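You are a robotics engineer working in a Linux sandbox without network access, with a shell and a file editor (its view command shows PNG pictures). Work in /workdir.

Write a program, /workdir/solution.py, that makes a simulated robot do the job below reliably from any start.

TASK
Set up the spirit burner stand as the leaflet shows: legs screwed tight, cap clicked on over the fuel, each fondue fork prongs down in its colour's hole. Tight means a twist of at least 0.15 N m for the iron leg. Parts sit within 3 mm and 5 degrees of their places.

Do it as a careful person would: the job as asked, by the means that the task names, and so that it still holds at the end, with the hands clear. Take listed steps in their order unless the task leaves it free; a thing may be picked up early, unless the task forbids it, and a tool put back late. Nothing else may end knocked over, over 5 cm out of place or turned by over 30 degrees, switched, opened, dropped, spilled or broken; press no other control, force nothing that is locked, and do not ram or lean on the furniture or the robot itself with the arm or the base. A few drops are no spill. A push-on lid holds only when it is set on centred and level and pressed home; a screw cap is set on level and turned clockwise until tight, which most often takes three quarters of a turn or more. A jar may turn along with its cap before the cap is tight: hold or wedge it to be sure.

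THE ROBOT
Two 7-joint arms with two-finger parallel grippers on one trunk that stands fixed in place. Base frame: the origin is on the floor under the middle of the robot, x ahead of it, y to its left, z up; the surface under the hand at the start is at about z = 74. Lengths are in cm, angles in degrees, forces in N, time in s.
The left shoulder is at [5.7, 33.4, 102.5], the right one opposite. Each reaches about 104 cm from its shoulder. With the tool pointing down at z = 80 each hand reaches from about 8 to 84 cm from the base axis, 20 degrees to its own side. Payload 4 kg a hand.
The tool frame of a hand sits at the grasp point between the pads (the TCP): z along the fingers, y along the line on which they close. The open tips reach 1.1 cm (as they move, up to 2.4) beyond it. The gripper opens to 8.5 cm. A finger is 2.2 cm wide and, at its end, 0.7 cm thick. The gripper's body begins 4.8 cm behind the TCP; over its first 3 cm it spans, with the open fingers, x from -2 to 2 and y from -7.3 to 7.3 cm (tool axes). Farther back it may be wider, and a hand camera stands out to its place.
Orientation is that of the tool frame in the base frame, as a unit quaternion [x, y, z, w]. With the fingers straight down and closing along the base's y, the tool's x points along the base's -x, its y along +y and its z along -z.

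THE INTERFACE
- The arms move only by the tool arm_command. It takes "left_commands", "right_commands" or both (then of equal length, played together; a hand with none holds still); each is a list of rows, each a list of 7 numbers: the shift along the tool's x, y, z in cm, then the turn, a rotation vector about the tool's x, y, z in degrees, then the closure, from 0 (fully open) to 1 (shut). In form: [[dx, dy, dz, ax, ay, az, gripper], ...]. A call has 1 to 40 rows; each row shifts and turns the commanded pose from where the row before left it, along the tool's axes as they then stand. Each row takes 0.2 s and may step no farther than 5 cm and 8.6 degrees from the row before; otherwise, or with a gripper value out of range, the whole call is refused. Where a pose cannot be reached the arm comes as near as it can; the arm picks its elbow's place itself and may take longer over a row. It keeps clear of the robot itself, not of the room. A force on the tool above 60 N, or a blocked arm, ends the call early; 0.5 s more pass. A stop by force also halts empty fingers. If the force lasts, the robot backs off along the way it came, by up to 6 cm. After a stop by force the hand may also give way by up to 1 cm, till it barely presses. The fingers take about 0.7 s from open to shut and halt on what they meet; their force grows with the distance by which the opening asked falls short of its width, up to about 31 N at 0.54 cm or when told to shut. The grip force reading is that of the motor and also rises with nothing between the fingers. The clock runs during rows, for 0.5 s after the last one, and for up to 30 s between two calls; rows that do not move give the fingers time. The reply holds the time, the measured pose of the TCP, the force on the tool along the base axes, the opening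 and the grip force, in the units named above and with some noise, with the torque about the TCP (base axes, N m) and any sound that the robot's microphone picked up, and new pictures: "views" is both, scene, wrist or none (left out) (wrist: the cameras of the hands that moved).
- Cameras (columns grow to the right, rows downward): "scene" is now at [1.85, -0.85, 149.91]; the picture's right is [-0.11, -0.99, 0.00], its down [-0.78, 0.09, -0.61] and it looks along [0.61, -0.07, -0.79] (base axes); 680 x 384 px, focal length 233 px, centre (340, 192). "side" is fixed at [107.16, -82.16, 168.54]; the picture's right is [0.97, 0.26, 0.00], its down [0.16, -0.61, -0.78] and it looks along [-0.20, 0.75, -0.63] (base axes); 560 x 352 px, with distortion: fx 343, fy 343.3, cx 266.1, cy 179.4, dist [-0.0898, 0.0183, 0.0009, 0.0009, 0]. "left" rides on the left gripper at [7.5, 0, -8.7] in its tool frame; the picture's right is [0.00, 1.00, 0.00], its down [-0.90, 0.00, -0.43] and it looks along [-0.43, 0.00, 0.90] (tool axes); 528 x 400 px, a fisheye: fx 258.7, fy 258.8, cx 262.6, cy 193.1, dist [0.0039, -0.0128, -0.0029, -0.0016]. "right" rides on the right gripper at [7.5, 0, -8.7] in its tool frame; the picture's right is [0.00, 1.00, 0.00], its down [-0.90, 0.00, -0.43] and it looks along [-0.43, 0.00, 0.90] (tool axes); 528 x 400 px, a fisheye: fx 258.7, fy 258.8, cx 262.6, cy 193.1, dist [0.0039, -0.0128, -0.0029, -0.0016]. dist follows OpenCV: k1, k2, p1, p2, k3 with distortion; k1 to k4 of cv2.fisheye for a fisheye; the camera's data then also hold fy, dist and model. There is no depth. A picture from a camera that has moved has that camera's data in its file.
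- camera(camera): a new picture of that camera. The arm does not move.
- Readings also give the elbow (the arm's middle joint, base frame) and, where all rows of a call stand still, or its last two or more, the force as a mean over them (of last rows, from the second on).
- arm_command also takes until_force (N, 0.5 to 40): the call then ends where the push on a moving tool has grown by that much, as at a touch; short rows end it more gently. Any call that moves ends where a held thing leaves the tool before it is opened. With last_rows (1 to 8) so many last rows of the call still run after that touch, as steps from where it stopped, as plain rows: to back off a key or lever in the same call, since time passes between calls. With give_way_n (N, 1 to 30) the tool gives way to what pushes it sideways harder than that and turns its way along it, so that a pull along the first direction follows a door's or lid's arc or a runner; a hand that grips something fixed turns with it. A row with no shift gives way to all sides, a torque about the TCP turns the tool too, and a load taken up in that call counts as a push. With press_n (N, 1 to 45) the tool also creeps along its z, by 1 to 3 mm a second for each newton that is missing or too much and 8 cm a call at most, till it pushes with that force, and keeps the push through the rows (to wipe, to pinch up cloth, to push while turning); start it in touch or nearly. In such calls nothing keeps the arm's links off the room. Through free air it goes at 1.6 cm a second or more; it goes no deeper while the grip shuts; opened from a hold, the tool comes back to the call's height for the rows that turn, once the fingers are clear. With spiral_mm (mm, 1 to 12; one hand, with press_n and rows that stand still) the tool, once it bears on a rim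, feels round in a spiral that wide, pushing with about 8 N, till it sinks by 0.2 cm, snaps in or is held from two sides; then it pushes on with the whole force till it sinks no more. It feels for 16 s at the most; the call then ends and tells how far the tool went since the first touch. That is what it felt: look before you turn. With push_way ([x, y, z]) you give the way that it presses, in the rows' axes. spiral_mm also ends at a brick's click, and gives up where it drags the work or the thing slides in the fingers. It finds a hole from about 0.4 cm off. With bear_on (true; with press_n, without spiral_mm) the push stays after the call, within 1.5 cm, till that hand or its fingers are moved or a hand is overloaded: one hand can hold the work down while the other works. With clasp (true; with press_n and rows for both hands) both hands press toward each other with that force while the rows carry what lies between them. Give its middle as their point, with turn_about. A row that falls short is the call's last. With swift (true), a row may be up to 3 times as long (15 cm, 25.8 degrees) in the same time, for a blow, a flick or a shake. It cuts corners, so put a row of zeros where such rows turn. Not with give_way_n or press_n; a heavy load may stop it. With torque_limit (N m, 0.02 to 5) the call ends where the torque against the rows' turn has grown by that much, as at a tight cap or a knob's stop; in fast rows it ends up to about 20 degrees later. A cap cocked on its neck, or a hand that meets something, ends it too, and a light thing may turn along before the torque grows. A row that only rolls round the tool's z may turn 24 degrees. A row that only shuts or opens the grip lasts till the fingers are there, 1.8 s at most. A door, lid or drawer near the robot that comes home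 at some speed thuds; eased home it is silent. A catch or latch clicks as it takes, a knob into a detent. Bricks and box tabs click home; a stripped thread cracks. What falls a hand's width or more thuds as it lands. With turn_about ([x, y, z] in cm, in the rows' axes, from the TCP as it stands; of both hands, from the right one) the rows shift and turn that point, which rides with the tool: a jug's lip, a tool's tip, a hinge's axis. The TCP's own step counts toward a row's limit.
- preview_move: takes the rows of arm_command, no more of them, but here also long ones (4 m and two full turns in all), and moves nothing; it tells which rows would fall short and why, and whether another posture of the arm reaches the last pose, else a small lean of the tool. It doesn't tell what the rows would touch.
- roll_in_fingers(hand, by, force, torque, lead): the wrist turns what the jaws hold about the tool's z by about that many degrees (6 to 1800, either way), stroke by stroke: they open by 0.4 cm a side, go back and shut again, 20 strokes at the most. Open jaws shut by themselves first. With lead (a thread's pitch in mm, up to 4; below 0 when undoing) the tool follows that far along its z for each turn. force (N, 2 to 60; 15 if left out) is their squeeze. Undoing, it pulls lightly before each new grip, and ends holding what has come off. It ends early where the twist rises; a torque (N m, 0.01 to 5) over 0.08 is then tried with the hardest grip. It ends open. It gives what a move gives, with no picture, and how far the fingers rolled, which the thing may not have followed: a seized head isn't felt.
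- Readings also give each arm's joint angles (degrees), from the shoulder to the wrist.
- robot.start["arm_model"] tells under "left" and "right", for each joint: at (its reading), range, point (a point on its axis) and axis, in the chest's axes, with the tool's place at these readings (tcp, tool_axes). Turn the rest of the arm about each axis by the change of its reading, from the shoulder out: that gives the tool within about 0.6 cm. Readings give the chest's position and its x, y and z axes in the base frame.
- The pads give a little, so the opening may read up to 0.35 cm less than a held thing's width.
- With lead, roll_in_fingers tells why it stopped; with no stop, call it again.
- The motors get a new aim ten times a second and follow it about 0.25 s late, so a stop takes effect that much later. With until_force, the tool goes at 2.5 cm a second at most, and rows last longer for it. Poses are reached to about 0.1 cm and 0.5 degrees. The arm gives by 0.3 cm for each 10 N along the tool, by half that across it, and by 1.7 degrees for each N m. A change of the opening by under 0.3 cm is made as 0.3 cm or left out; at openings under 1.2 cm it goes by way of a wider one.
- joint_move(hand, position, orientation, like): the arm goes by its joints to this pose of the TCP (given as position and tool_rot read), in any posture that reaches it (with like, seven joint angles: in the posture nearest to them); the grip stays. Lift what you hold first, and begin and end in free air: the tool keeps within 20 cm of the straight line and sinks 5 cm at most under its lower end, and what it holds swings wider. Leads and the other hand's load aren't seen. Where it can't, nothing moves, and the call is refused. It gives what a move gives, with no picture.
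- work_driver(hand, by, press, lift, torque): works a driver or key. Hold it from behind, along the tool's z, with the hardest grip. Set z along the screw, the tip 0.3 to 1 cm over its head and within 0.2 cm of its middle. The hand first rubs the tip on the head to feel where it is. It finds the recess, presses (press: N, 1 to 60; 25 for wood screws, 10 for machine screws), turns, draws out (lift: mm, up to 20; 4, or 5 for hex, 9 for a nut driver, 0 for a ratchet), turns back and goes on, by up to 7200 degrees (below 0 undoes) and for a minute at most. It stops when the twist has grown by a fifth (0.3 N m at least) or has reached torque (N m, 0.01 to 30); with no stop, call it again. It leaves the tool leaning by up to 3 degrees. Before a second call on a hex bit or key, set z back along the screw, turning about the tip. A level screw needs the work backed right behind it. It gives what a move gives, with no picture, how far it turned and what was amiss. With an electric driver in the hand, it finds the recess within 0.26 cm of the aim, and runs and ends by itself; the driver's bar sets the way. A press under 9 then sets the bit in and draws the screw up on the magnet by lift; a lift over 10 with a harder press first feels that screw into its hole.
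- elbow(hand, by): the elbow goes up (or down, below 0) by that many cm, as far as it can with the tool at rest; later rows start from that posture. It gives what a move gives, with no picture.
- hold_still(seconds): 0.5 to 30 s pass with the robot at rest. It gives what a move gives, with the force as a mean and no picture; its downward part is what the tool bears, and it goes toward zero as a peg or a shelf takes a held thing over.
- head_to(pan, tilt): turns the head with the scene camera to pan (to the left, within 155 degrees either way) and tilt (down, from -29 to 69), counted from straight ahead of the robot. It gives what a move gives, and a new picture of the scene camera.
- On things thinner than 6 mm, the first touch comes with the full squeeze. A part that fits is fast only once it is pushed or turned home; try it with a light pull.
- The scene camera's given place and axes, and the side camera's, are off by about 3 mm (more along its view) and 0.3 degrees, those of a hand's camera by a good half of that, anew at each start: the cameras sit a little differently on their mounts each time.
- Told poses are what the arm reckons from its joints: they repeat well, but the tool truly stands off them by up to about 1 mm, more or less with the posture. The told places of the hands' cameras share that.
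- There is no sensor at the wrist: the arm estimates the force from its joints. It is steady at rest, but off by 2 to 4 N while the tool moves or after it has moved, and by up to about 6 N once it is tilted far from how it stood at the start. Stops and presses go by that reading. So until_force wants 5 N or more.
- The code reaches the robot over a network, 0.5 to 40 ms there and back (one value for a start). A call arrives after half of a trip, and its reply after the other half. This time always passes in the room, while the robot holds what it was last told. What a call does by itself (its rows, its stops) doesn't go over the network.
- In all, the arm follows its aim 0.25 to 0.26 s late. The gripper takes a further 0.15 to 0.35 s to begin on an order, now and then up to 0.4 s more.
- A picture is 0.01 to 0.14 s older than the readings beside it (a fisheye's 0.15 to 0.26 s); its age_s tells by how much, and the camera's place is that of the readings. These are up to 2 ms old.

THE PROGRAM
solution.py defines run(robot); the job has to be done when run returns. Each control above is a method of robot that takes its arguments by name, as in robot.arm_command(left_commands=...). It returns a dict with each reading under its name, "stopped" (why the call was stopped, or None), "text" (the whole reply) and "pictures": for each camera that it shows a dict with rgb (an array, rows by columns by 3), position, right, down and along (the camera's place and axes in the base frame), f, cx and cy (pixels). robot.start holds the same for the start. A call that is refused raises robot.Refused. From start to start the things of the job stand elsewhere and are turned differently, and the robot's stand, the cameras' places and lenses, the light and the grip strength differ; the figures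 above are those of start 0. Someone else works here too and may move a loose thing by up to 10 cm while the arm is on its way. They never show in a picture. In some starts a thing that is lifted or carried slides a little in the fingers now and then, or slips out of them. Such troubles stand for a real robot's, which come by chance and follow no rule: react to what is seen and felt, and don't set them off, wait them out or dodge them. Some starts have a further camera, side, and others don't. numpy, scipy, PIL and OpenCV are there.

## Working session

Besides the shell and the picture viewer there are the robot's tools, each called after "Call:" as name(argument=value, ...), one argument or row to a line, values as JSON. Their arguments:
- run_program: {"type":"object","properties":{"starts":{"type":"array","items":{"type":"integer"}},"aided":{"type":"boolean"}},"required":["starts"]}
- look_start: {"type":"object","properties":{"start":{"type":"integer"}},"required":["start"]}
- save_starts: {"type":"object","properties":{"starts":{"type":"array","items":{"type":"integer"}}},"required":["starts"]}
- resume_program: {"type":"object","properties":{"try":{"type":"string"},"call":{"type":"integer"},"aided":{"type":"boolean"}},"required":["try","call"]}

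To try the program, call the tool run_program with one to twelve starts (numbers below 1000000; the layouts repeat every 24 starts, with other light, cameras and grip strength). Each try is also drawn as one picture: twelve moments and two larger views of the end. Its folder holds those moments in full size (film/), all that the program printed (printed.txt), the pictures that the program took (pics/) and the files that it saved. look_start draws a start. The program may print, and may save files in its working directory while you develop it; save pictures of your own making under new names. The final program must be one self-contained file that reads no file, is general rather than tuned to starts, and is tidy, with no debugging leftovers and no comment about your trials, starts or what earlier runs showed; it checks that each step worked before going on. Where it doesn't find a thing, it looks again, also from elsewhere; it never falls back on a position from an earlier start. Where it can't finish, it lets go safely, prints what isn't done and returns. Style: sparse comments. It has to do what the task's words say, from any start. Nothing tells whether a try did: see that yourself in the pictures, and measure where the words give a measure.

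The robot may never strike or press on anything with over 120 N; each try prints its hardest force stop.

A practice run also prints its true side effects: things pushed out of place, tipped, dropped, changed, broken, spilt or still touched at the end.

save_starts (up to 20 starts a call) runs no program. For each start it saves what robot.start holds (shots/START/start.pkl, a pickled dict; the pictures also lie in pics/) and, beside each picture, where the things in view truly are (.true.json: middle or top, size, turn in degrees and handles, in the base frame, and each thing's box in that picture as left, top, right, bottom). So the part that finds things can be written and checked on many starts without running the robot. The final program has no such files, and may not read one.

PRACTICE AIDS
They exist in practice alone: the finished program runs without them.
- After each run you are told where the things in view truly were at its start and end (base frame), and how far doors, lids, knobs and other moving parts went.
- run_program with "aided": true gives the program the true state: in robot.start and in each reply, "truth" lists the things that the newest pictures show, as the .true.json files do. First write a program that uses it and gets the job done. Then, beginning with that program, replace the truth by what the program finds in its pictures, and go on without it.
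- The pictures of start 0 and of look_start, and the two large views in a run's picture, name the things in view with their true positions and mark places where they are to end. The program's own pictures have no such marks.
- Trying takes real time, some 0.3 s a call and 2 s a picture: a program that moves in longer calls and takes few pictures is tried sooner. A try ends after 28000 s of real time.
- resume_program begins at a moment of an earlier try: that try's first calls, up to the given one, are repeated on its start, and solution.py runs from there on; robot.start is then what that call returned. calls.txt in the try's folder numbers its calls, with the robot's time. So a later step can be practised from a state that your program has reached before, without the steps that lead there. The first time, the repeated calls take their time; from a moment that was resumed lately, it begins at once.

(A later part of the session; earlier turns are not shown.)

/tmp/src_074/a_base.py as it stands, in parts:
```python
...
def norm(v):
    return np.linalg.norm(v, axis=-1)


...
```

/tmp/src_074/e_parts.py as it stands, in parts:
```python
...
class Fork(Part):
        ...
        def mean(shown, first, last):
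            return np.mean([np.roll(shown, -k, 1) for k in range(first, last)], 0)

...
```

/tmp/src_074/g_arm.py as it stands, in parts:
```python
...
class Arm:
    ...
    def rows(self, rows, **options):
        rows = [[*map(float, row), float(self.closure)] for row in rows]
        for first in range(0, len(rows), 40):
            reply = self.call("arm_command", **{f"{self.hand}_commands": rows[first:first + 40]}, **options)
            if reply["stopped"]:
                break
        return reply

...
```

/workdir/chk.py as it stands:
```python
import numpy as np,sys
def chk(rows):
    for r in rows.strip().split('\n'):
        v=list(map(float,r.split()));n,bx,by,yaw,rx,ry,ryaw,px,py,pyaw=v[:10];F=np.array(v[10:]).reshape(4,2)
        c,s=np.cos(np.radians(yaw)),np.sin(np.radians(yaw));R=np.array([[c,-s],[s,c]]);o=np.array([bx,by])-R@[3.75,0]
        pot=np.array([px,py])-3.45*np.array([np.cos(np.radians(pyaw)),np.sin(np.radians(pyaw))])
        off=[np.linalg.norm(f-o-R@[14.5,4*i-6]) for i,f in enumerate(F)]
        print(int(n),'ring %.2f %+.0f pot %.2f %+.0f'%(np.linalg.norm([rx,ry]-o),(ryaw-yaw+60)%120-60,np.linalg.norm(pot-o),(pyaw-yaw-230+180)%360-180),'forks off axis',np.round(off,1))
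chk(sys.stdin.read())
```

Call:
run_program(
  starts=[284,285,286,287,288,289,290,291,292,293,294,295],
)

```text
start 284: the program ran to its end; ended at 1572 s after 825 calls; force stops 0; side effects: none; picture: runs/074_start284/film.png
truly, at the start (base frame, cm): fondue board middle [53.6, -7.4, 77.5], turned -41.0 degrees; burner cup middle [73.7, -49.6, 75.2], turned -74.0 degrees; fuel tin middle [71.9, -42.0, 75.4], turned 114.0 degrees; pot ring middle [61.5, 35.0, 74.7], turned -112.0 degrees; small caquelon middle [85.5, 29.9, 77.4], turned 86.0 degrees; red dipping fork middle [55.1, -29.1, 76.1], turned -89.0 degrees; yellow dipping fork middle [55.1, -33.3, 76.1], turned -89.0 degrees; green dipping fork middle [55.2, -37.5, 76.1], turned -89.0 degrees; blue dipping fork middle [55.2, -41.7, 76.1], turned -89.0 degrees; iron leg middle [56.6, 17.3, 75.3], turned 142.0 degrees; iron leg middle [42.7, 20.1, 75.3], turned 105.0 degrees; iron leg middle [69.6, 19.7, 75.3], turned 162.0 degrees; burner cap middle [75.9, -31.6, 75.1], turned -129.0 degrees; fork rest middle [53.2, -35.4, 75.0], turned -89.0 degrees
truly, at the end (base frame, cm): fondue board middle [53.6, -7.4, 77.5], turned -41.0 degrees; burner cup middle [50.8, -4.8, 77.2], turned -21.0 degrees; fuel tin middle [50.7, -4.9, 77.8], turned 154.0 degrees; pot ring middle [50.7, -4.8, 85.3], turned -161.0 degrees; small caquelon middle [47.3, -5.2, 88.9], turned -172.0 degrees; red dipping fork middle [58.3, -18.9, 87.0], turned 94.0 degrees; yellow dipping fork middle [60.2, -16.5, 87.0], turned -11.0 degrees; green dipping fork middle [63.4, -13.3, 87.0], turned 49.0 degrees; blue dipping fork middle [65.9, -10.4, 87.0], turned 34.0 degrees; iron leg middle [52.8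, -10.9, 80.7], turned 78.0 degrees; iron leg middle [55.0, -0.1, 80.7], turned 78.0 degrees; iron leg middle [44.5, -3.6, 80.7], turned 81.0 degrees; burner cap middle [50.8, -4.8, 78.5], turned -89.0 degrees; fork rest middle [53.2, -35.4, 75.0], turned -89.0 degrees

start 285: the program ran to its end; ended at 1648 s after 914 calls; force stops 0; side effects: none; picture: runs/074_start285/film.png
truly, at the start (base frame, cm): fondue board middle [54.8, -5.7, 77.5], turned 172.0 degrees; burner cup middle [81.1, -11.9, 75.2], turned 136.0 degrees; fuel tin middle [83.7, -32.5, 75.4], turned -163.0 degrees; pot ring middle [54.0, 41.5, 74.7], turned -31.0 degrees; small caquelon middle [83.2, 36.3, 77.4], turned -102.0 degrees; red dipping fork middle [68.2, -22.9, 76.1], turned -90.0 degrees; yellow dipping fork middle [68.2, -27.1, 76.1], turned -90.0 degrees; green dipping fork middle [68.2, -31.3, 76.1], turned -90.0 degrees; blue dipping fork middle [68.2, -35.5, 76.1], turned -90.0 degrees; iron leg middle [62.0, 17.1, 75.3], turned 161.0 degrees; iron leg middle [44.9, 16.7, 75.3], turned 170.0 degrees; iron leg middle [75.2, 14.3, 75.3], turned -107.0 degrees; burner cap middle [60.3, -46.5, 75.1], turned -41.0 degrees; fork rest middle [66.2, -29.2, 75.0], turned -90.0 degrees
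truly, at the end (base frame, cm): fondue board middle [54.4, -5.8, 77.5], turned 172.0 degrees; burner cup middle [58.1, -6.3, 77.2], turned -126.0 degrees; fuel tin middle [58.1, -6.5, 77.8], turned -65.0 degrees; pot ring middle [58.1, -6.3, 85.3], turned 53.0 degrees; small caquelon middle [60.6, -4.0, 88.9], turned 42.0 degrees; red dipping fork middle [45.1, 2.0, 87.0], turned 128.0 degrees; yellow dipping fork middle [44.5, -2.0, 87.0], turned 127.0 degrees; green dipping fork middle [44.0, -6.1, 87.0], turned 111.0 degrees; blue dipping fork middle [42.7, -9.6, 87.0], turned -158.0 degrees; iron leg middle [64.0, -3.9, 80.7], turned 176.0 degrees; iron leg middle [57.2, -12.6, 80.7], turned 158.0 degrees; iron leg middle [53.0, -2.4, 80.7], turned 163.0 degrees; burner cap middle [58.1, -6.3, 78.5], turned -7.0 degrees
978 s: the pot ring slipped out of the fingers
1512 s: the blue fork does not go into its place

start 286: the program ran to its end; ended at 1562 s after 827 calls; force stops 0; side effects: none; picture: runs/074_start286/film.png
truly, at the start (base frame, cm): fondue board middle [59.9, 4.0, 77.5], turned 89.0 degrees; burner cup middle [76.8, 17.6, 75.2], turned -137.0 degrees; fuel tin middle [76.6, -3.8, 75.4], turned 42.0 degrees; pot ring middle [61.4, 38.8, 74.7], turned -86.0 degrees; small caquelon middle [85.4, 44.6, 77.4], turned 123.0 degrees; red dipping fork middle [54.3, -19.4, 76.1], turned -112.0 degrees; yellow dipping fork middle [52.7, -23.3, 76.1], turned -112.0 degrees; green dipping fork middle [51.1, -27.1, 76.1], turned -112.0 degrees; blue dipping fork middle [49.5, -31.0, 76.1], turned -112.0 degrees; iron leg middle [38.0, 19.5, 75.3], turned -150.0 degrees; iron leg middle [65.4, 24.0, 75.3], turned 173.0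 degrees; iron leg middle [42.3, 7.9, 75.3], turned 116.0 degrees; burner cap middle [75.4, -38.4, 75.1], turned -9.0 degrees; fork rest middle [50.0, -24.4, 75.0], turned -112.0 degrees
truly, at the end (base frame, cm): fondue board middle [59.5, 4.0, 77.5], turned 88.0 degrees; burner cup middle [59.5, 0.4, 77.2], turned -157.0 degrees; fuel tin middle [59.5, 0.4, 77.8], turned 98.0 degrees; pot ring middle [59.4, 0.2, 85.3], turned -152.0 degrees; small caquelon middle [62.2, -2.1, 88.9], turned -42.0 degrees; red dipping fork middle [66.4, 14.9, 87.0], turned 119.0 degrees; yellow dipping fork middle [62.4, 15.0, 87.0], turned 118.0 degrees; green dipping fork middle [58.4, 15.3, 87.0], turned 134.0 degrees; blue dipping fork middle [54.3, 15.4, 87.0], turned 133.0 degrees; iron leg middle [53.0, 0.5, 80.7], turned -133.0 degrees; iron leg middle [62.8, 5.7, 80.7], turned 118.0 degrees; iron leg middle [62.5, -5.4, 80.7], turned 134.0 degrees; burner cap middle [59.5, 0.4, 78.5], turned 34.0 degrees
127 s: the burner cup slipped out of the fingers
665 s: the leg 2 slipped out of the fingers

start 287: the program ran to its end; ended at 1657 s after 935 calls; force stops 0; side effects: none; picture: runs/074_start287/film.png
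truly, at the start (base frame, cm): fondue board middle [61.6, 0.1, 77.5], turned -93.0 degrees; burner cup middle [90.8, -27.5, 75.2], turned -111.0 degrees; fuel tin middle [78.9, 3.8, 75.4], turned -11.0 degrees; pot ring middle [54.9, 41.3, 74.7], turned 47.0 degrees; small caquelon middle [80.9, 43.4, 77.4], turned -50.0 degrees; red dipping fork middle [64.8, -20.8, 76.1], turned -84.0 degrees; yellow dipping fork middle [65.2, -24.9, 76.1], turned -84.0 degrees; green dipping fork middle [65.6, -29.1, 76.1], turned -84.0 degrees; blue dipping fork middle [66.0, -33.3, 76.1], turned -84.0 degrees; iron leg middle [75.6, 19.5, 75.3], turned 86.0 degrees; iron leg middle [61.0, 25.3, 75.3], turned 159.0 degrees; iron leg middle [47.1, -1.3, 75.3], turned 98.0 degrees; burner cap middle [58.5, -43.6, 75.1], turned -58.0 degrees; fork rest middle [63.4, -27.2, 75.0], turned -84.0 degrees
truly, at the end (base frame, cm): fondue board middle [61.6, 0.2, 77.5], turned -93.0 degrees; burner cup middle [61.7, 3.9, 77.2], turned -22.0 degrees; fuel tin middle [61.8, 3.9, 77.8], turned 16.0 degrees; pot ring middle [61.7, 4.0, 85.3], turned -93.0 degrees; small caquelon middle [59.1, 6.3, 88.9], turned 137.0 degrees; red dipping fork middle [55.5, -9.8, 87.0], turned 116.0 degrees; yellow dipping fork middle [58.9, -10.9, 87.0], turned -18.0 degrees; green dipping fork middle [63.0, -11.2, 87.0], turned -2.0 degrees; blue dipping fork middle [67.1, -10.3, 87.0], turned 177.0 degrees; iron leg middle [58.8, 9.6, 80.7], turned 29.0 degrees; iron leg middle [68.1, 3.6, 80.7], turned 77.0 degrees; iron leg middle [58.3, -1.4, 80.7], turned 61.0 degrees; burner cap middle [61.7, 3.9, 78.5], turned -19.0 degrees
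618 s: the leg 2 slipped out of the fingers
926 s: the leg 3 has slid too far to be screwed in

start 288: the program ran to its end; ended at 1739 s after 968 calls; force stops 0; side effects: none; picture: runs/074_start288/film.png
truly, at the start (base frame, cm): fondue board middle [65.8, 8.7, 77.5], turned -96.0 degrees; burner cup middle [77.0, -15.5, 75.2], turned -16.0 degrees; fuel tin middle [90.0, -22.5, 75.4], turned 110.0 degrees; pot ring middle [46.1, 37.5, 74.7], turned -126.0 degrees; small caquelon middle [80.3, 46.0, 77.4], turned -80.0 degrees; red dipping fork middle [58.4, -13.8, 76.1], turned -99.0 degrees; yellow dipping fork middle [57.7, -17.9, 76.1], turned -99.0 degrees; green dipping fork middle [57.0, -22.1, 76.1], turned -99.0 degrees; blue dipping fork middle [56.4, -26.2, 76.1], turned -99.0 degrees; iron leg middle [39.8, 18.7, 75.3], turned 48.0 degrees; iron leg middle [51.1, 5.3, 75.3], turned -99.0 degrees; iron leg middle [83.4, 14.3, 75.3], turned 69.0 degrees; burner cap middle [71.7, -33.8, 75.1], turned 92.0 degrees; fork rest middle [55.4, -19.7, 75.0], turned -99.0 degrees
truly, at the end (base frame, cm): fondue board middle [64.7, 10.3, 77.5], turned -95.0 degrees; burner cup middle [65.0, 14.1, 77.2], turned -5.0 degrees; fuel tin middle [65.1, 14.2, 77.8], turned 154.0 degrees; pot ring middle [65.0, 14.0, 85.3], turned -96.0 degrees; small caquelon middle [62.5, 16.3, 88.9], turned 135.0 degrees; red dipping fork middle [58.2, 0.3, 87.0], turned 115.0 degrees; yellow dipping fork middle [61.4, -0.9, 87.0], turned -20.0 degrees; green dipping fork middle [65.6, -1.3, 87.0], turned -5.0 degrees; blue dipping fork middle [69.8, -1.5, 87.0], turned 10.0 degrees; iron leg middle [61.3, 8.8, 80.7], turned 75.0 degrees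; iron leg middle [62.3, 19.8, 80.7], turned -134.0 degrees; iron leg middle [71.4, 13.4, 80.7], turned -138.0 degrees; burner cap middle [65.0, 14.1, 78.5], turned 69.0 degrees
409 s: the leg 1 is not where it was

start 289: the program ran to its end; ended at 1783 s after 977 calls; force stops 0; side effects: none; picture: runs/074_start289/film.png
truly, at the start (base frame, cm): fondue board middle [58.1, -3.5, 77.5], turned -175.0 degrees; burner cup middle [50.7, 19.5, 75.2], turned 121.0 degrees; fuel tin middle [51.6, 28.1, 75.4], turned -75.0 degrees; pot ring middle [71.3, -48.3, 74.7], turned 60.0 degrees; small caquelon middle [40.2, -45.2, 77.4], turned -90.0 degrees; red dipping fork middle [68.8, 16.6, 76.1], turned 88.0 degrees; yellow dipping fork middle [68.9, 20.8, 76.1], turned 88.0 degrees; green dipping fork middle [69.1, 25.0, 76.1], turned 88.0 degrees; blue dipping fork middle [69.3, 29.2, 76.1], turned 88.0 degrees; iron leg middle [80.1, -8.4, 75.3], turned -12.0 degrees; iron leg middle [73.1, -30.0, 75.3], turned -171.0 degrees; iron leg middle [54.1, -51.4, 75.3], turned -11.0 degrees; burner cap middle [39.9, 30.7, 75.1], turned 67.0 degrees; leaflet middle [31.1, -9.5, 87.3], turned 90.0 degrees
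truly, at the end (base frame, cm): fondue board middle [58.0, -3.9, 77.5], turned -175.0 degrees; burner cup middle [61.8, -3.6, 77.2], turned 110.0 degrees; fuel tin middle [61.9, -3.5, 77.8], turned -87.0 degrees; pot ring middle [61.7, -3.6, 85.3], turned 65.0 degrees; small caquelon middle [63.8, -0.8, 88.9], turned 55.0 degrees; red dipping fork middle [46.6, 0.6, 87.0], turned -24.0 degrees; yellow dipping fork middle [47.4, -2.3, 87.0], turned 156.0 degrees; green dipping fork middle [48.0, -6.5, 87.0], turned 125.0 degrees; blue dipping fork middle [48.4, -10.5, 87.0], turned 126.0 degrees; iron leg middle [56.0, -0.9, 80.7], turned -109.0 degrees; iron leg middle [67.0, 0.1, 80.7], turned -94.0 degrees; iron leg middle [62.3, -10.0, 80.7], turned -82.0 degrees; burner cap middle [61.8, -3.6, 78.5], turned 53.0 degrees
221 s: the fuel tin has moved
1262 s: the red fork slipped out of the fingers

start 290: the program ran to its end; ended at 1639 s after 899 calls; force stops 0; side effects: none; picture: runs/074_start290/film.png
truly, at the start (base frame, cm): fondue board middle [63.4, -2.4, 77.5], turned 91.0 degrees; burner cup middle [47.5, 2.6, 75.2], turned 8.0 degrees; fuel tin middle [44.1, 24.4, 75.4], turned -71.0 degrees; pot ring middle [76.3, -35.3, 74.7], turned 75.0 degrees; small caquelon middle [50.1, -42.6, 77.4], turned 84.0 degrees; red dipping fork middle [68.5, 18.2, 76.1], turned 73.0 degrees; yellow dipping fork middle [69.7, 22.2, 76.1], turned 73.0 degrees; green dipping fork middle [70.9, 26.2, 76.1], turned 73.0 degrees; blue dipping fork middle [72.1, 30.2, 76.1], turned 73.0 degrees; iron leg middle [78.1, -2.0, 75.3], turned -111.0 degrees; iron leg middle [82.0, -17.2, 75.3], turned -144.0 degrees; iron leg middle [69.1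, -21.6, 75.3], turned 144.0 degrees; burner cap middle [57.2, 41.7, 75.1], turned -89.0 degrees; leaflet middle [32.6, -2.9, 87.3], turned 90.0 degrees; fork rest middle [72.2, 23.6, 75.0], turned 73.0 degrees
truly, at the end (base frame, cm): fondue board middle [63.3, -2.8, 77.5], turned 90.0 degrees; burner cup middle [63.4, -6.5, 77.2], turned 24.0 degrees; fuel tin middle [63.5, -6.5, 77.8], turned -99.0 degrees; pot ring middle [63.3, -6.5, 85.3], turned 90.0 degrees; small caquelon middle [66.1, -8.9, 88.9], turned -40.0 degrees; red dipping fork middle [69.8, 8.3, 87.0], turned 120.0 degrees; yellow dipping fork middle [65.8, 8.3, 87.0], turned 120.0 degrees; green dipping fork middle [61.8, 8.3, 87.0], turned 120.0 degrees; blue dipping fork middle [57.7, 8.2, 87.0], turned 120.0 degrees; iron leg middle [56.9, -6.6, 80.7], turned -70.0 degrees; iron leg middle [66.5, -1.0, 80.7], turned -53.0 degrees; iron leg middle [66.5, -12.1, 80.7], turned -70.0 degrees; burner cap middle [63.4, -6.5, 78.5], turned -119.0 degrees

start 291: the program ran to its end; ended at 1446 s after 776 calls; force stops 0; side effects: none; picture: runs/074_start291/film.png
truly, at the start (base frame, cm): fondue board middle [56.3, 2.9, 77.5], turned 8.0 degrees; burner cup middle [78.4, -37.2, 75.2], turned 92.0 degrees; fuel tin middle [79.6, -16.5, 75.4], turned 102.0 degrees; pot ring middle [58.3, 41.0, 74.7], turned -94.0 degrees; small caquelon middle [81.5, 40.7, 77.4], turned -45.0 degrees; red dipping fork middle [53.4, -14.6, 76.1], turned -81.0 degrees; yellow dipping fork middle [54.0, -18.8, 76.1], turned -81.0 degrees; green dipping fork middle [54.7, -22.9, 76.1], turned -81.0 degrees; blue dipping fork middle [55.4, -27.0, 76.1], turned -81.0 degrees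; iron leg middle [45.1, 19.1, 75.3], turned 104.0 degrees; iron leg middle [38.7, 22.7, 75.3], turned -70.0 degrees; iron leg middle [57.3, 21.3, 75.3], turned 48.0 degrees; burner cap middle [58.7, -43.9, 75.1], turned -179.0 degrees; fork rest middle [52.4, -21.1, 75.0], turned -81.0 degrees
truly, at the end (base frame, cm): fondue board middle [56.2, 2.9, 77.5], turned 8.0 degrees; burner cup middle [52.5, 2.5, 77.2], turned 176.0 degrees; fuel tin middle [52.4, 2.5, 77.8], turned 80.0 degrees; pot ring middle [52.5, 2.4, 85.3], turned -113.0 degrees; small caquelon middle [50.6, -0.6, 88.9], turned -122.0 degrees; red dipping fork middle [68.2, -1.3, 87.0], turned 113.0 degrees; yellow dipping fork middle [67.5, 1.9, 87.0], turned 37.0 degrees; green dipping fork middle [67.0, 5.7, 87.0], turned 39.0 degrees; blue dipping fork middle [65.8, 9.7, 87.0], turned -23.0 degrees; iron leg middle [47.4, -1.5, 80.7], turned -165.0 degrees; iron leg middle [51.6, 8.7, 80.7], turned 39.0 degrees; iron leg middle [58.4, 0.0, 80.7], turned 38.0 degrees; burner cap middle [52.5, 2.5, 78.5], turned -138.0 degrees
153 s: the fuel tin has moved

start 292: the program ran to its end; ended at 1526 s after 809 calls; force stops 0; side effects: none; picture: runs/074_start292/film.png
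truly, at the start (base frame, cm): fondue board middle [59.6, 3.6, 77.5], turned 99.0 degrees; burner cup middle [55.0, -43.0, 75.2], turned -16.0 degrees; fuel tin middle [76.5, -41.8, 75.4], turned -121.0 degrees; pot ring middle [42.6, 35.4, 74.7], turned -13.0 degrees; small caquelon middle [75.9, 34.2, 77.4], turned -88.0 degrees; red dipping fork middle [61.9, -17.4, 76.1], turned -83.0 degrees; yellow dipping fork middle [62.4, -21.6, 76.1], turned -83.0 degrees; green dipping fork middle [62.9, -25.8, 76.1], turned -83.0 degrees; blue dipping fork middle [63.4, -29.9, 76.1], turned -83.0 degrees; iron leg middle [31.8, 8.0, 75.3], turned 48.0 degrees; iron leg middle [57.6, 35.7, 75.3], turned -67.0 degrees; iron leg middle [76.9, 13.4, 75.3], turned 9.0 degrees; burner cap middle [82.4, -27.8, 75.1], turned 145.0 degrees; fork rest middle [60.6, -23.9, 75.0], turned -83.0 degrees
truly, at the end (base frame, cm): fondue board middle [59.7, 3.6, 77.5], turned 98.0 degrees; burner cup middle [60.3, -0.2, 77.2], turned 25.0 degrees; fuel tin middle [60.3, -0.2, 77.8], turned -76.0 degrees; pot ring middle [60.2, -0.2, 85.3], turned 99.0 degrees; small caquelon middle [63.2, -2.0, 88.9], turned -32.0 degrees; red dipping fork middle [64.6, 15.4, 87.0], turned 128.0 degrees; yellow dipping fork middle [60.8, 14.9, 87.0], turned 127.0 degrees; green dipping fork middle [56.6, 14.4, 87.0], turned 127.0 degrees; blue dipping fork middle [52.6, 13.9, 87.0], turned 143.0 degrees; iron leg middle [53.9, -1.1, 80.7], turned -136.0 degrees; iron leg middle [64.2, -5.2, 80.7], turned 56.0 degrees; iron leg middle [62.6, 5.8, 80.7], turned 91.0 degrees; burner cap middle [60.3, -0.2, 78.5], turned -146.0 degrees
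737 s: the leg 3 slipped out of the fingers

start 293: the program ran to its end; ended at 1971 s after 1114 calls; force stops 0; side effects: none; picture: runs/074_start293/film.png
truly, at the start (base frame, cm): fondue board middle [70.9, -5.9, 77.5], turned -89.0 degrees; burner cup middle [66.7, 36.8, 75.2], turned -133.0 degrees; fuel tin middle [79.5, 28.2, 75.4], turned -79.0 degrees; pot ring middle [78.7, -38.4, 74.7], turned -8.0 degrees; small caquelon middle [43.7, -42.2, 77.4], turned -139.0 degrees; red dipping fork middle [60.7, 13.1, 76.1], turned 92.0 degrees; yellow dipping fork middle [60.5, 17.3, 76.1], turned 92.0 degrees; green dipping fork middle [60.4, 21.5, 76.1], turned 92.0 degrees; blue dipping fork middle [60.2, 25.7, 76.1], turned 92.0 degrees; iron leg middle [85.9, 10.8, 75.3], turned 60.0 degrees; iron leg middle [52.5, 1.5, 75.3], turned 107.0 degrees; iron leg middle [54.0, -13.4, 75.3], turned -127.0 degrees; burner cap middle [52.7, 35.0, 75.1], turned -125.0 degrees; leaflet middle [36.1, -4.5, 87.3], turned 90.0 degrees; fork rest middle [62.4, 19.4, 75.0], turned 92.0 degrees
truly, at the end (base frame, cm): fondue board middle [64.7, -11.2, 77.5], turned -74.0 degrees; burner cup middle [63.7, -7.7, 77.2], turned 163.0 degrees; fuel tin middle [63.6, -7.7, 77.8], turned -126.0 degrees; pot ring middle [63.6, -7.6, 85.3], turned 47.0 degrees; small caquelon middle [60.5, -6.3, 88.9], turned 157.0 degrees; red dipping fork middle [62.5, -23.4, 87.0], turned 76.0 degrees; yellow dipping fork middle [65.8, -22.7, 87.0], turned 1.0 degrees; green dipping fork middle [69.8, -21.5, 87.0], turned 17.0 degrees; blue dipping fork middle [73.7, -20.1, 87.0], turned 32.0 degrees; iron leg middle [62.1, -13.9, 80.7], turned 84.0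 degrees; iron leg middle [69.8, -5.8, 80.7], turned -9.0 degrees; iron leg middle [59.0, -3.2, 80.7], turned 116.0 degrees; burner cap middle [63.7, -7.7, 78.5], turned -86.0 degrees
121 s: the leg 1 has moved
920 s: the leg 3 slipped out of the fingers
1291 s: the caquelon slipped out of the fingers

start 294: the program ran to its end; ended at 1723 s after 997 calls; force stops 0; side effects: none; picture: runs/074_start294/film.png
truly, at the start (base frame, cm): fondue board middle [69.5, -4.2, 77.5], turned 90.0 degrees; burner cup middle [52.5, -1.7, 75.2], turned -62.0 degrees; fuel tin middle [74.5, 36.6, 75.4], turned -50.0 degrees; pot ring middle [86.1, -39.8, 74.7], turned -18.0 degrees; small caquelon middle [47.9, -48.2, 77.4], turned -46.0 degrees; red dipping fork middle [65.3, 15.1, 76.1], turned 98.0 degrees; yellow dipping fork middle [64.7, 19.3, 76.1], turned 98.0 degrees; green dipping fork middle [64.1, 23.5, 76.1], turned 98.0 degrees; blue dipping fork middle [63.5, 27.6, 76.1], turned 98.0 degrees; iron leg middle [68.2, -24.0, 75.3], turned -55.0 degrees; iron leg middle [51.5, -13.0, 75.3], turned -127.0 degrees; iron leg middle [88.6, -13.3, 75.3], turned 115.0 degrees; burner cap middle [46.5, 30.6, 75.1], turned 141.0 degrees; leaflet middle [36.1, -4.5, 87.3], turned 90.0 degrees; fork rest middle [66.4, 21.7, 75.0], turned 98.0 degrees
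truly, at the end (base frame, cm): fondue board middle [66.3, -9.4, 77.5], turned 81.0 degrees; burner cup middle [65.6, -13.1, 77.2], turned -88.0 degrees; fuel tin middle [65.6, -13.1, 77.8], turned -107.0 degrees; pot ring middle [65.6, -13.1, 85.3], turned 81.0 degrees; small caquelon middle [67.9, -15.7, 88.9], turned -49.0 degrees; red dipping fork middle [74.2, -0.6, 87.0], turned 21.0 degrees; yellow dipping fork middle [70.6, 1.1, 87.0], turned 110.0 degrees; green dipping fork middle [66.7, 1.7, 87.0], turned 111.0 degrees; blue dipping fork middle [62.6, 2.4, 87.0], turned 111.0 degrees; iron leg middle [69.7, -8.2, 80.7], turned -90.0 degrees; iron leg middle [67.9, -19.1, 80.7], turned -109.0 degrees; iron leg middle [59.4, -12.1, 80.7], turned -76.0 degrees; burner cap middle [65.6, -13.1, 78.5], turned 99.0 degrees
275 s: the burner cap has moved
398 s: the leg 1 is not where it was

start 295: the program ran to its end; ended at 1971 s after 1169 calls; force stops 0; side effects: none; picture: runs/074_start295/film.png
truly, at the start (base frame, cm): fondue board middle [81.9, -9.1, 77.5], turned -12.0 degrees; burner cup middle [52.9, 8.9, 75.2], turned -4.0 degrees; fuel tin middle [46.2, 12.6, 75.4], turned -13.0 degrees; pot ring middle [66.2, -48.0, 74.7], turned -4.0 degrees; small caquelon middle [47.9, -47.5, 77.4], turned 95.0 degrees; red dipping fork middle [68.9, 8.5, 76.1], turned 83.0 degrees; yellow dipping fork middle [69.4, 12.6, 76.1], turned 83.0 degrees; green dipping fork middle [69.9, 16.8, 76.1], turned 83.0 degrees; blue dipping fork middle [70.5, 21.0, 76.1], turned 83.0 degrees; iron leg middle [58.3, -10.3, 75.3], turned 113.0 degrees; iron leg middle [54.7, -22.5, 75.3], turned 38.0 degrees; iron leg middle [68.3, -32.5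, 75.3], turned 13.0 degrees; burner cap middle [50.3, 21.8, 75.1], turned -122.0 degrees; leaflet middle [35.0, -13.4, 87.3], turned 86.0 degrees; fork rest middle [71.6, 14.5, 75.0], turned 83.0 degrees
truly, at the end (base frame, cm): fondue board middle [68.9, -9.1, 77.5], turned -12.0 degrees; burner cup middle [65.3, -8.4, 77.2], turned -28.0 degrees; fuel tin middle [65.3, -8.3, 77.8], turned -38.0 degrees; pot ring middle [65.3, -8.5, 85.3], turned 108.0 degrees; small caquelon middle [62.6, -10.6, 88.9], turned -145.0 degrees; red dipping fork middle [78.7, -17.4, 87.0], turned 63.0 degrees; yellow dipping fork middle [79.7, -13.3, 87.0], turned 78.0 degrees; green dipping fork middle [80.4, -9.5, 87.0], turned 79.0 degrees; blue dipping fork middle [81.2, -5.7, 87.0], turned 63.0 degrees; iron leg middle [59.2, -10.4, 80.7], turned 60.0 degrees; iron leg middle [66.5, -2.1, 80.7], turned -78.0 degrees; iron leg middle [70.0, -12.6, 80.7], turned -123.0 degrees; burner cap middle [65.3, -8.4, 78.5], turned -134.0 degrees
182 s: the burner cup slipped out of the fingers
326 s: the burner cap has moved
460 s: the leg 1 is caught on something or has slid
945 s: the leg 3 is not where it was
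```

```bash
cd /workdir && md5sum solution.py runs/074_start295/solution.py && cat src/*.py | md5sum && python chk.py <<'EOF'
284 53.6 -7.4 -41 50.7 -4.8 -161 47.3 -5.2 -172 58.3 -18.9 60.2 -16.5 63.4 -13.3 65.9 -10.4
285 54.4 -5.8 172 58.1 -6.3 53 60.6 -4.0 42 45.1 2.0 44.5 -2.0 44.0 -6.1 42.7 -9.6
286 59.5 4.0 88 59.4 0.2 -152 62.2 -2.1 -42 66.4 14.9 62.4 15.0 58.4 15.3 54.3 15.4
287 61.6 0.2 -93 61.7 4.0 -93 59.1 6.3 137 55.5 -9.8 58.9 -10.9 63.0 -11.2 67.1 -10.3
288 64.7 10.3 -95 65.0 14.0 -96 62.5 16.3 135 58.2 0.3 61.4 -0.9 65.6 -1.3 69.8 -1.5
289 58.0 -3.9 -175 61.7 -3.6 65 63.8 -0.8 55 46.6 0.6 47.4 -2.3 48.0 -6.5 48.4 -10.5
290 63.3 -2.8 90 63.3 -6.5 90 66.1 -8.9 -40 69.8 8.3 65.8 8.3 61.8 8.3 57.7 8.2
291 56.2 2.9 8 52.5 2.4 -113 50.6 -0.6 -122 68.2 -1.3 67.5 1.9 67.0 5.7 65.8 9.7
292 59.7 3.6 98 60.2 -0.2 99 63.2 -2.0 -32 64.6 15.4 60.8 14.9 56.6 14.4 52.6 13.9
293 64.7 -11.2 -74 63.6 -7.6 47 60.5 -6.3 157 62.5 -23.4 65.8 -22.7 69.8 -21.5 73.7 -20.1
294 66.3 -9.4 81 65.6 -13.1 81 67.9 -15.7 -49 74.2 -0.6 70.6 1.1 66.7 1.7 62.6 2.4
295 68.9 -9.1 -12 65.3 -8.5 108 62.6 -10.6 -145 78.7 -17.4 79.7 -13.3 80.4 -9.5 81.2 -5.7
EOF
grep -h "Not done" runs/074_start*/printed.txt; grep -c "slipped out" runs/074_start*/printed.txt | tr '\n' ' '
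```

```text
28bf70f1658d1335abc7a7958a71c5d6  solution.py
28bf70f1658d1335abc7a7958a71c5d6  runs/074_start295/solution.py
28bf70f1658d1335abc7a7958a71c5d6  -
284 ring 0.16 +0 pot 0.23 -1 forks off axis [0.5 0.6 0.5 0.5]
285 ring 0.03 +1 pot 0.08 +0 forks off axis [0.6 0.6 0.6 0.7]
286 ring 0.06 +0 pot 0.27 +0 forks off axis [0.6 0.6 0.7 0.6]
287 ring 0.11 +0 pot 0.17 +0 forks off axis [0.6 0.5 0.6 0.6]
288 ring 0.04 -1 pot 0.20 +0 forks off axis [0.5 0.8 0.7 0.6]
289 ring 0.04 +0 pot 0.10 +0 forks off axis [0.6 0.6 0.6 0.7]
290 ring 0.05 +0 pot 0.21 +0 forks off axis [0.6 0.6 0.6 0.5]
291 ring 0.03 -1 pot 0.08 +0 forks off axis [0.6 0.6 0.8 0.7]
292 ring 0.09 +1 pot 0.08 +0 forks off axis [0.6 0.7 0.6 0.6]
293 ring 0.07 +1 pot 0.05 +1 forks off axis [0.6 0.6 0.6 0.3]
294 ring 0.11 +0 pot 0.08 +0 forks off axis [0.9 0.7 0.7 0.6]
295 ring 0.19 +0 pot 0.36 -3 forks off axis [0.6 0.7 0.6 0.6]
runs/074_start284/printed.txt:0 runs/074_start285/printed.txt:1 runs/074_start286/printed.txt:2 runs/074_start287/printed.txt:1 runs/074_start288/printed.txt:0 runs/074_start289/printed.txt:1 runs/074_start290/printed.txt:0 runs/074_start291/printed.txt:0 runs/074_start292/printed.txt:1 runs/074_start293/printed.txt:2 runs/074_start294/printed.txt:0 runs/074_start295/printed.txt:1 
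```

View /workdir/runs/074_start295/film.png

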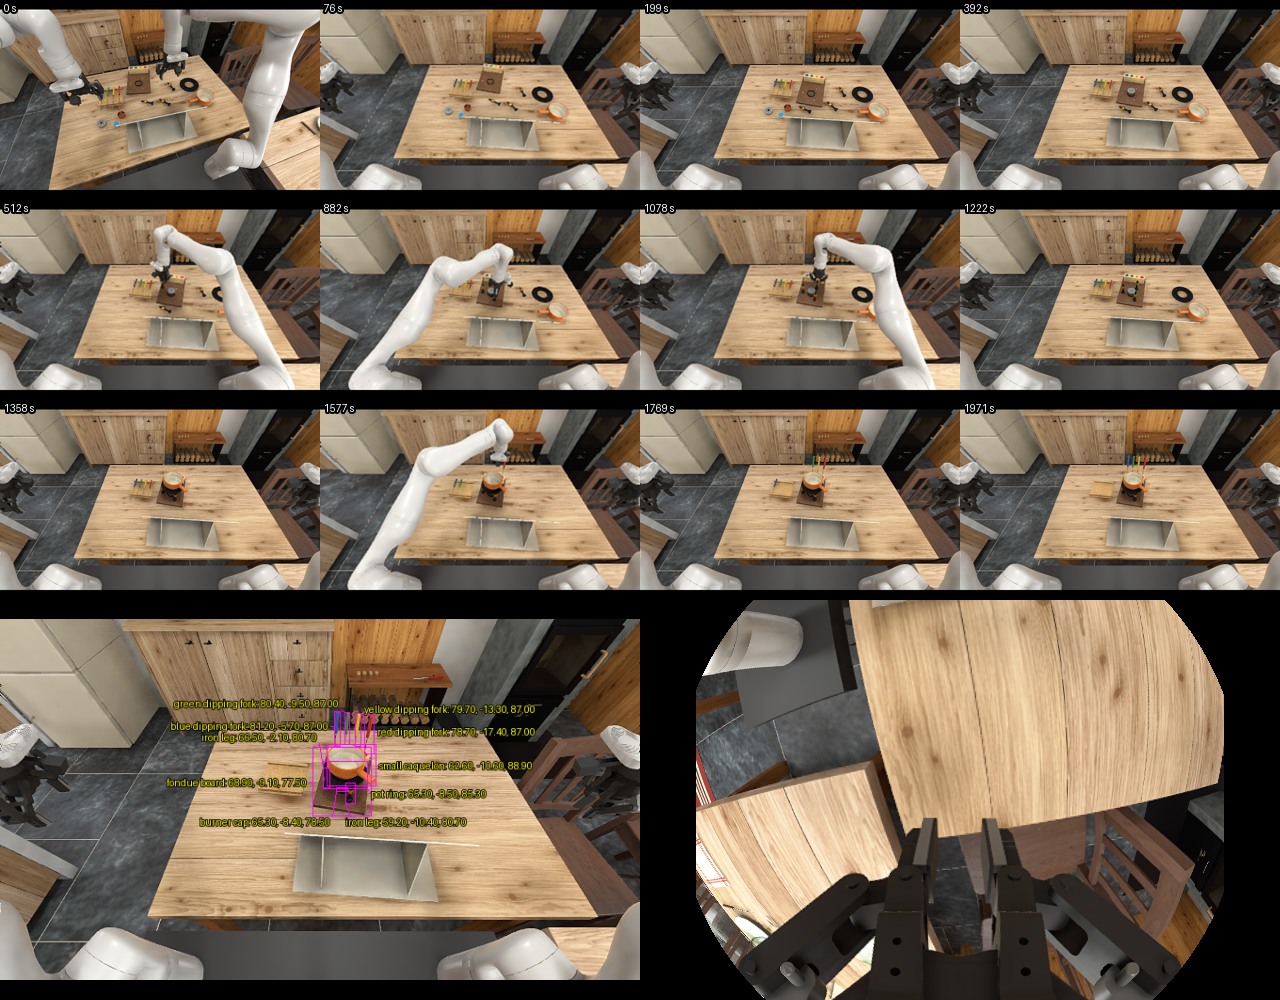

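```bash
cd /workdir && cat > rows.txt <<'EOF'
260 53.4 -7.3 -41 50.5 -4.8 -161 47.1 -5.3 -171
261 54.6 -5.6 173 58.4 -6.0 53 60.9 -3.7 43
262 58.6 3.8 86 58.3 0.0 -155 60.8 -2.5 -45
263 61.5 0.2 -93 61.7 3.9 -94 59.1 6.3 137
264 64.8 10.3 -96 65.2 14.0 -96 62.7 16.7 134
266 63.2 -2.4 90 63.2 -6.1 90 65.9 -8.3 -40
267 55.5 3.3 7 51.8 2.9 -113 49.8 0.0 -123
268 58.8 3.6 98 59.4 0.0 98 62.4 -1.9 -31
269 61.2 -6.9 -68 59.9 -3.4 52 56.6 -2.2 162
270 65.9 -10.3 88 65.7 -14.1 88 68.3 -16.3 -42
271 69.3 -9.3 -10 65.6 -8.5 -10 62.8 -10.8 -140
272 49.2 4.7 -2 45.5 4.9 117 43.1 2.3 -132
273 59.9 -1.0 19 56.3 -2.2 139 55.1 -5.7 -110
274 50.4 3.5 -116 52.1 6.9 4 50.5 10.0 114
275 51.8 9.5 163 55.4 8.4 43 58.4 10.2 32
276 57.6 1.1 173 61.3 0.8 53 63.9 3.3 43
277 62.3 -1.0 86 62.0 -4.6 -34 64.6 -7.2 -44
278 52.4 2.0 -83 51.9 5.7 -83 49.1 7.6 148
279 45.9 2.8 -59 44.0 6.0 61 40.4 6.6 170
280 53.1 0.6 97 53.5 -3.1 97 56.4 -5.2 -35
281 64.2 -9.6 88 64.1 -13.3 -152 66.7 -15.7 -42
282 53.7 -2.2 128 56.0 -5.2 -112 59.5 -5.2 -1
283 61.4 -3.4 38 58.5 -5.7 38 58.5 -9.3 -92
284 53.6 -7.4 -41 50.7 -4.8 -161 47.3 -5.2 -172
285 54.4 -5.8 172 58.1 -6.3 53 60.6 -4.0 42
286 59.5 4.0 88 59.4 0.2 -152 62.2 -2.1 -42
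287 61.6 0.2 -93 61.7 4.0 -93 59.1 6.3 137
288 64.7 10.3 -95 65.0 14.0 -96 62.5 16.3 135
289 58.0 -3.9 -175 61.7 -3.6 65 63.8 -0.8 55
290 63.3 -2.8 90 63.3 -6.5 90 66.1 -8.9 -40
291 56.2 2.9 8 52.5 2.4 -113 50.6 -0.6 -122
292 59.7 3.6 98 60.2 -0.2 99 63.2 -2.0 -32
293 64.7 -11.2 -74 63.6 -7.6 47 60.5 -6.3 157
294 66.3 -9.4 81 65.6 -13.1 81 67.9 -15.7 -49
295 68.9 -9.1 -12 65.3 -8.5 108 62.6 -10.6 -145
EOF
python - <<'EOF'
import numpy as np
np.set_printoptions(precision=2,suppress=True)
A=np.loadtxt('/workdir/rows.txt');h=lambda a:np.c_[np.cos(np.radians(a)),np.sin(np.radians(a))]
o=A[:,1:3]-3.75*h(A[:,3]);ring=A[:,4:6];pot=A[:,7:9]-3.45*h(A[:,9])
def loc(d,a): return np.c_[(d*h(a)).sum(1),(d*h(a+90)).sum(1)]
for name,d in (('ring-board',ring-o),('pot-board',pot-o),('pot-ring',pot-ring)):
    l=loc(d,A[:,9]);print(name,'base',d.mean(0),d.std(0),'handle frame',l.mean(0),l.std(0),'norm',np.percentile(np.linalg.norm(d,axis=1),[50,90,100]))
EOF
sed -n '/^class Broad/,/^class Leg/p' src/e_parts.py; grep -h "DONE caquelon" runs/0[56]*/log.txt | awk '{$1="";$2="";print}' | tail -30
```

```text
ring-board base [-0.01  0.02] [0.05 0.07] handle frame [-0.01  0.  ] [0.05 0.07] norm [0.06 0.15 0.19]
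pot-board base [ 0.01 -0.01] [0.11 0.12] handle frame [0.06 0.01] [0.09 0.12] norm [0.1  0.24 0.36]
pot-ring base [ 0.01 -0.03] [0.1 0.1] handle frame [0.07 0.01] [0.09 0.09] norm [0.12 0.24 0.26]
class Broad(Part):
    """A part that may come to rest on the stand, at any height and slant, if it falls."""
    slants = [turn(heading(way), tilt) for tilt, count in ((0, 1), (16, 6), (32, 10), (48, 14), (64, 16))
              for way in np.arange(count) * 360 / count]

    def dropped(self):
        self.sure, self.upset = False, True
        self.pose = flat(at_height(self.pose.p, min(self.pose.p[2], STAND_TOP)), self.pose.yaw)

    def levelled(self, pose):
        return pose.about(pose @ self.pivot, align(pose.z, UP))

    def nearest(self, pose):
        return self.turned_near(pose)


class Ring(Broad):
    solids = (drum(7.8, 0, 0.82), drum(5.6, 0.82, 1.5), drum(3.75, 0, 0.82))
    width, gape, symmetry = 4.05, 6.2, 120
    steady, sliding = vec(0.05, 0.1, 0.1, 1.5, 0.5, 0.5), vec(0.3, 0.15, 0.5, 6, 6, 3)
    traits = [patch("iron", np.r_[around(7.2, 1, 24), around(4.5, 1, 16)]), patch("ground", around(9, 0.5, 24))]
    looks = [Look([*traits, patch("ground", around(2.3, 0.5))], step=1.0)]
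    track = np.array([[around(6.4, 0.82, 720) + radius * heading(np.arange(720) / 2 + way) for way in range(0, 360, 24)]
                      for radius in (0.3, 0.58, 0.8)])

    def outline(self, eye):
        return np.r_[self.solids[0].outline(eye, (DARK, BLUISH), 0.5),
                     wall(circle(3.75, 0.82, (DARK, BLUISH), count=48, inward=True), 0.82, eye)]

    def turned_right(self, pose, view):
        """The pose turned so that its holes lie where they show; unlike a gleam, a hole has a sharp rim."""
        def step(a, b, gain):
            return np.tanh(gain * norm(a - b) / (b.mean(2) + 25)).mean(0)

        pixels, sight = view.project(pose @ self.track), view.pose.p - pose @ self.track[0].mean(0)
        inside, border, outside = view.sample(view.rgb, pixels)
        iron = ndimage.median_filter(border, (1, 61, 1), mode="wrap")
        odd = step(inside, iron, 8) - step(border, iron, 8)
        match = (odd + 2 * step(inside, border, 5) - 2 * step(outside, border, 5)) / 3
        seen = view.sees(pixels).all((0, 1))
        size = (seen * (sight @ pose.z) ** 2 / norm(sight) ** 4).reshape(3, 240)
        plain = (match.reshape(3, 240) * size).sum(0) / np.maximum(size.sum(0), size.max() / 2 + 1e-9)
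        if plain.max() < 0.25:
            return pose
        near = np.argmax(plain) + np.arange(-4, 5)
        return pose @ flat([0, 0, 0], wrap(np.average(near, weights=np.exp(20 * plain[near % 240])) / 2 - 90, 120))

    def trued(self, pose, view, pads):
        return self.turned_right(pose, view)

    def holds(self, pose, fine):
        """Where it has fallen on the stand, barely open fingers may still find room somewhere round it."""
        if fine or not self.upset:
            return super().holds(pose, fine)
        grasps = [(pinch(5.78 * heading(way), way + side, tilt, self.width, floor), 1 + 3 * floor + abs(tilt) / 30)
                  for way in range(0, 360, 10) for side in (90, -90)
                  for tilt in range(-36, 37, 12) for floor in (0.12, 0.32)]
        return [*super().holds(pose, fine), Hold(HERE, self.width, 5.2, grasps)]

    def grasps(self, pose, fine):
        """Across the flat, with one of the holes under the camera."""
        found, tilts = [], (0, 12, -12, 24, -24)
        for hole, side, off, tilt in itertools.product((90, 210, 330), (1, -1), (60, 45, 75, 30), tilts):
            way = pose.yaw + hole + side * off
            tool = pinch(pose.p + 5.78 * heading(way), way + 90 * side, tilt, self.width, pose.p[2] + 0.12)
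            found.append((tool, abs(tilt) / (8 if fine else 30) + abs(off - 60) / 40))
        return found


class Pot(Broad):
    """Its x points along the handle."""
    solids = (drum(6.42, 0, 6.2), Solid([6, -1.2, 3.7], [13.4, 1.2, 6.8]))
    width, gape, symmetry, pivot = 0.55, 3.4, 360, 6 * UP
    steady, sliding = vec(0.05, 0.1, 0.1, 2, 0.5, 1), vec(0.3, 0.15, 0.6, 6, 8, 4)
    traits = [patch("orange", around(6.17, 6.2, 24)), patch("cream", np.r_[around(5, 6.2), around(2.5, 6.2, 6)]),
              patch("orange", around(6.3, 4, 24), around(1, -0.25, 24))]
    looks = [Look(traits, [patch("orange", lattice([9, 10, 11, 12, 12.8], [-0.6, 0.6], [5.4]))], turn=8, step=0.8)]
    sweep = np.array([around(radius, 3.86 + radius / 8, 360) for radius in (7.5, 8.5, 9.5, 10.5)])

    def outline(self, eye):
        root, end = vec(7.5, 0, 4.83), vec(12.8, 0, 5.5)
        aside = unit(np.cross(end - root, eye - root))
        handle = np.concatenate([segment(root + 0.98 * out, end + 1.19 * out, out, ORANGE, 0.3)
                                 for out in (aside, -aside)])
        rim = circle(6.4, 6.18, ORANGE, count=90)
        return np.r_[circle(5.92, 6.18, vec(-0.6, 0.5, 0.5), count=90), unhidden(handle, eye, self.solids[:1]),
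                     rim[(facing(rim, eye) < -0.05) & (rim[:, 0] < 6)]]

    def handle_in(self, pose, painted):
        """The turn, from the pose's, at which the handle's paint shows, or None; a small turn is favoured."""
        pixels = painted.view.project(pose @ self.sweep)
        orange = painted.shown("orange", pixels) * painted.view.sees(pixels)
        orange = ndimage.grey_closing(orange, (1, 11), mode="wrap").mean(0)
        inside = ndimage.uniform_filter1d(orange, 11, mode="wrap")
        plain = inside - np.maximum(np.roll(inside, 16), np.roll(inside, -16))
        plain[np.arange(-8, 9)] += 0.17
        near = np.argmax(plain) + np.arange(-10, 11)
        return wrap(np.average(near, weights=orange[near % 360])) if plain.max() > 0.42 else None

    def has_handle(self, pose, painted, on_trust):
        """Whether the handle shows in its place; on trust it may be out of sight."""
        yaw, view = self.handle_in(pose, painted), painted.view
        if yaw is None:
            return on_trust and not view.sees(view.project(pose @ self.sweep[:, [-4, 4]])).all()
        return abs(yaw) < 8

    def grasps(self, pose, fine):
        """On the rim, best with the handle in the camera's sight."""
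        found = []
        for way, side, tilt in itertools.product(range(60, 301, 15), (1, -1), (0, 12, -12, 24, -24)):
            tool = pinch(pose @ (6.15 * heading(way)), pose.yaw + way + 90 * side, tilt, self.width, pose.p[2] + 3.8)
            found.append((tool, abs(tilt) / (10 if fine else 30) + (0 if 50 < side * wrap(way) < 125 else 1.5)))
        return found


class Leg(Part):
  DONE caquelon [ 0.06 0.01 11.32] -129.8 lean 0.0
  DONE caquelon [ 0.06 0.01 11.32] -129.8 lean 0.0
  DONE caquelon [ 0.1 0.12 11.32] -129.5 lean 0.0
  DONE caquelon [-0.01 -0.14 11.32] -129.5 lean 0.0
  DONE caquelon [-0.01 -0.14 11.32] -129.5 lean 0.0
  DONE caquelon [-0.02 -0.14 11.32] -129.5 lean 0.0
  DONE caquelon [-0.01 0.11 11.32] -129.7 lean 0.0
  DONE caquelon [-0. -0.22 11.32] -130.2 lean 0.0
  DONE caquelon [-0. -0.22 11.32] -130.2 lean 0.0
  DONE caquelon [-0. -0.22 11.32] -130.2 lean 0.0
  DONE caquelon [ 0.01 0. 11.32] -129.9 lean 0.0
  DONE caquelon [ 0.01 -0.15 11.32] -130.2 lean 0.0
  DONE caquelon [ 0.01 -0.15 11.32] -130.2 lean 0.0
  DONE caquelon [ 0.01 -0.15 11.32] -130.2 lean 0.0
  DONE caquelon [ 0.01 0.04 11.32] -129.5 lean 0.0
  DONE caquelon [ 0.03 -0.18 11.32] -130.0 lean 0.0
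  DONE caquelon [ 0.03 -0.18 11.32] -130.0 lean 0.0
  DONE caquelon [ 0.03 -0.18 11.32] -130.0 lean 0.0
  DONE caquelon [ 0.1 -0.08 11.32] -130.5 lean 0.0
  DONE caquelon [-0.1 -0.13 11.32] -130.7 lean 0.0
  DONE caquelon [-0.1 -0.14 11.32] -130.7 lean 0.0
  DONE caquelon [-0.1 -0.14 11.32] -130.7 lean 0.0
  DONE caquelon [ 0.18 0.07 11.32] -130.1 lean 0.0
  DONE caquelon [ 0.09 -0.02 11.32] -129.9 lean 0.0
  DONE caquelon [ 0.08 -0.02 11.32] -129.9 lean 0.0
  DONE caquelon [ 0.08 -0.02 11.32] -129.9 lean 0.0
  DONE caquelon [-0.03 0.15 11.32] -131.6 lean 0.0
  DONE caquelon [ 0.02 -0.02 11.32] -131.4 lean 0.0
  DONE caquelon [ 0.02 -0.02 11.32] -131.4 lean 0.0
  DONE caquelon [ 0.02 -0.02 11.32] -131.4 lean 0.0
```

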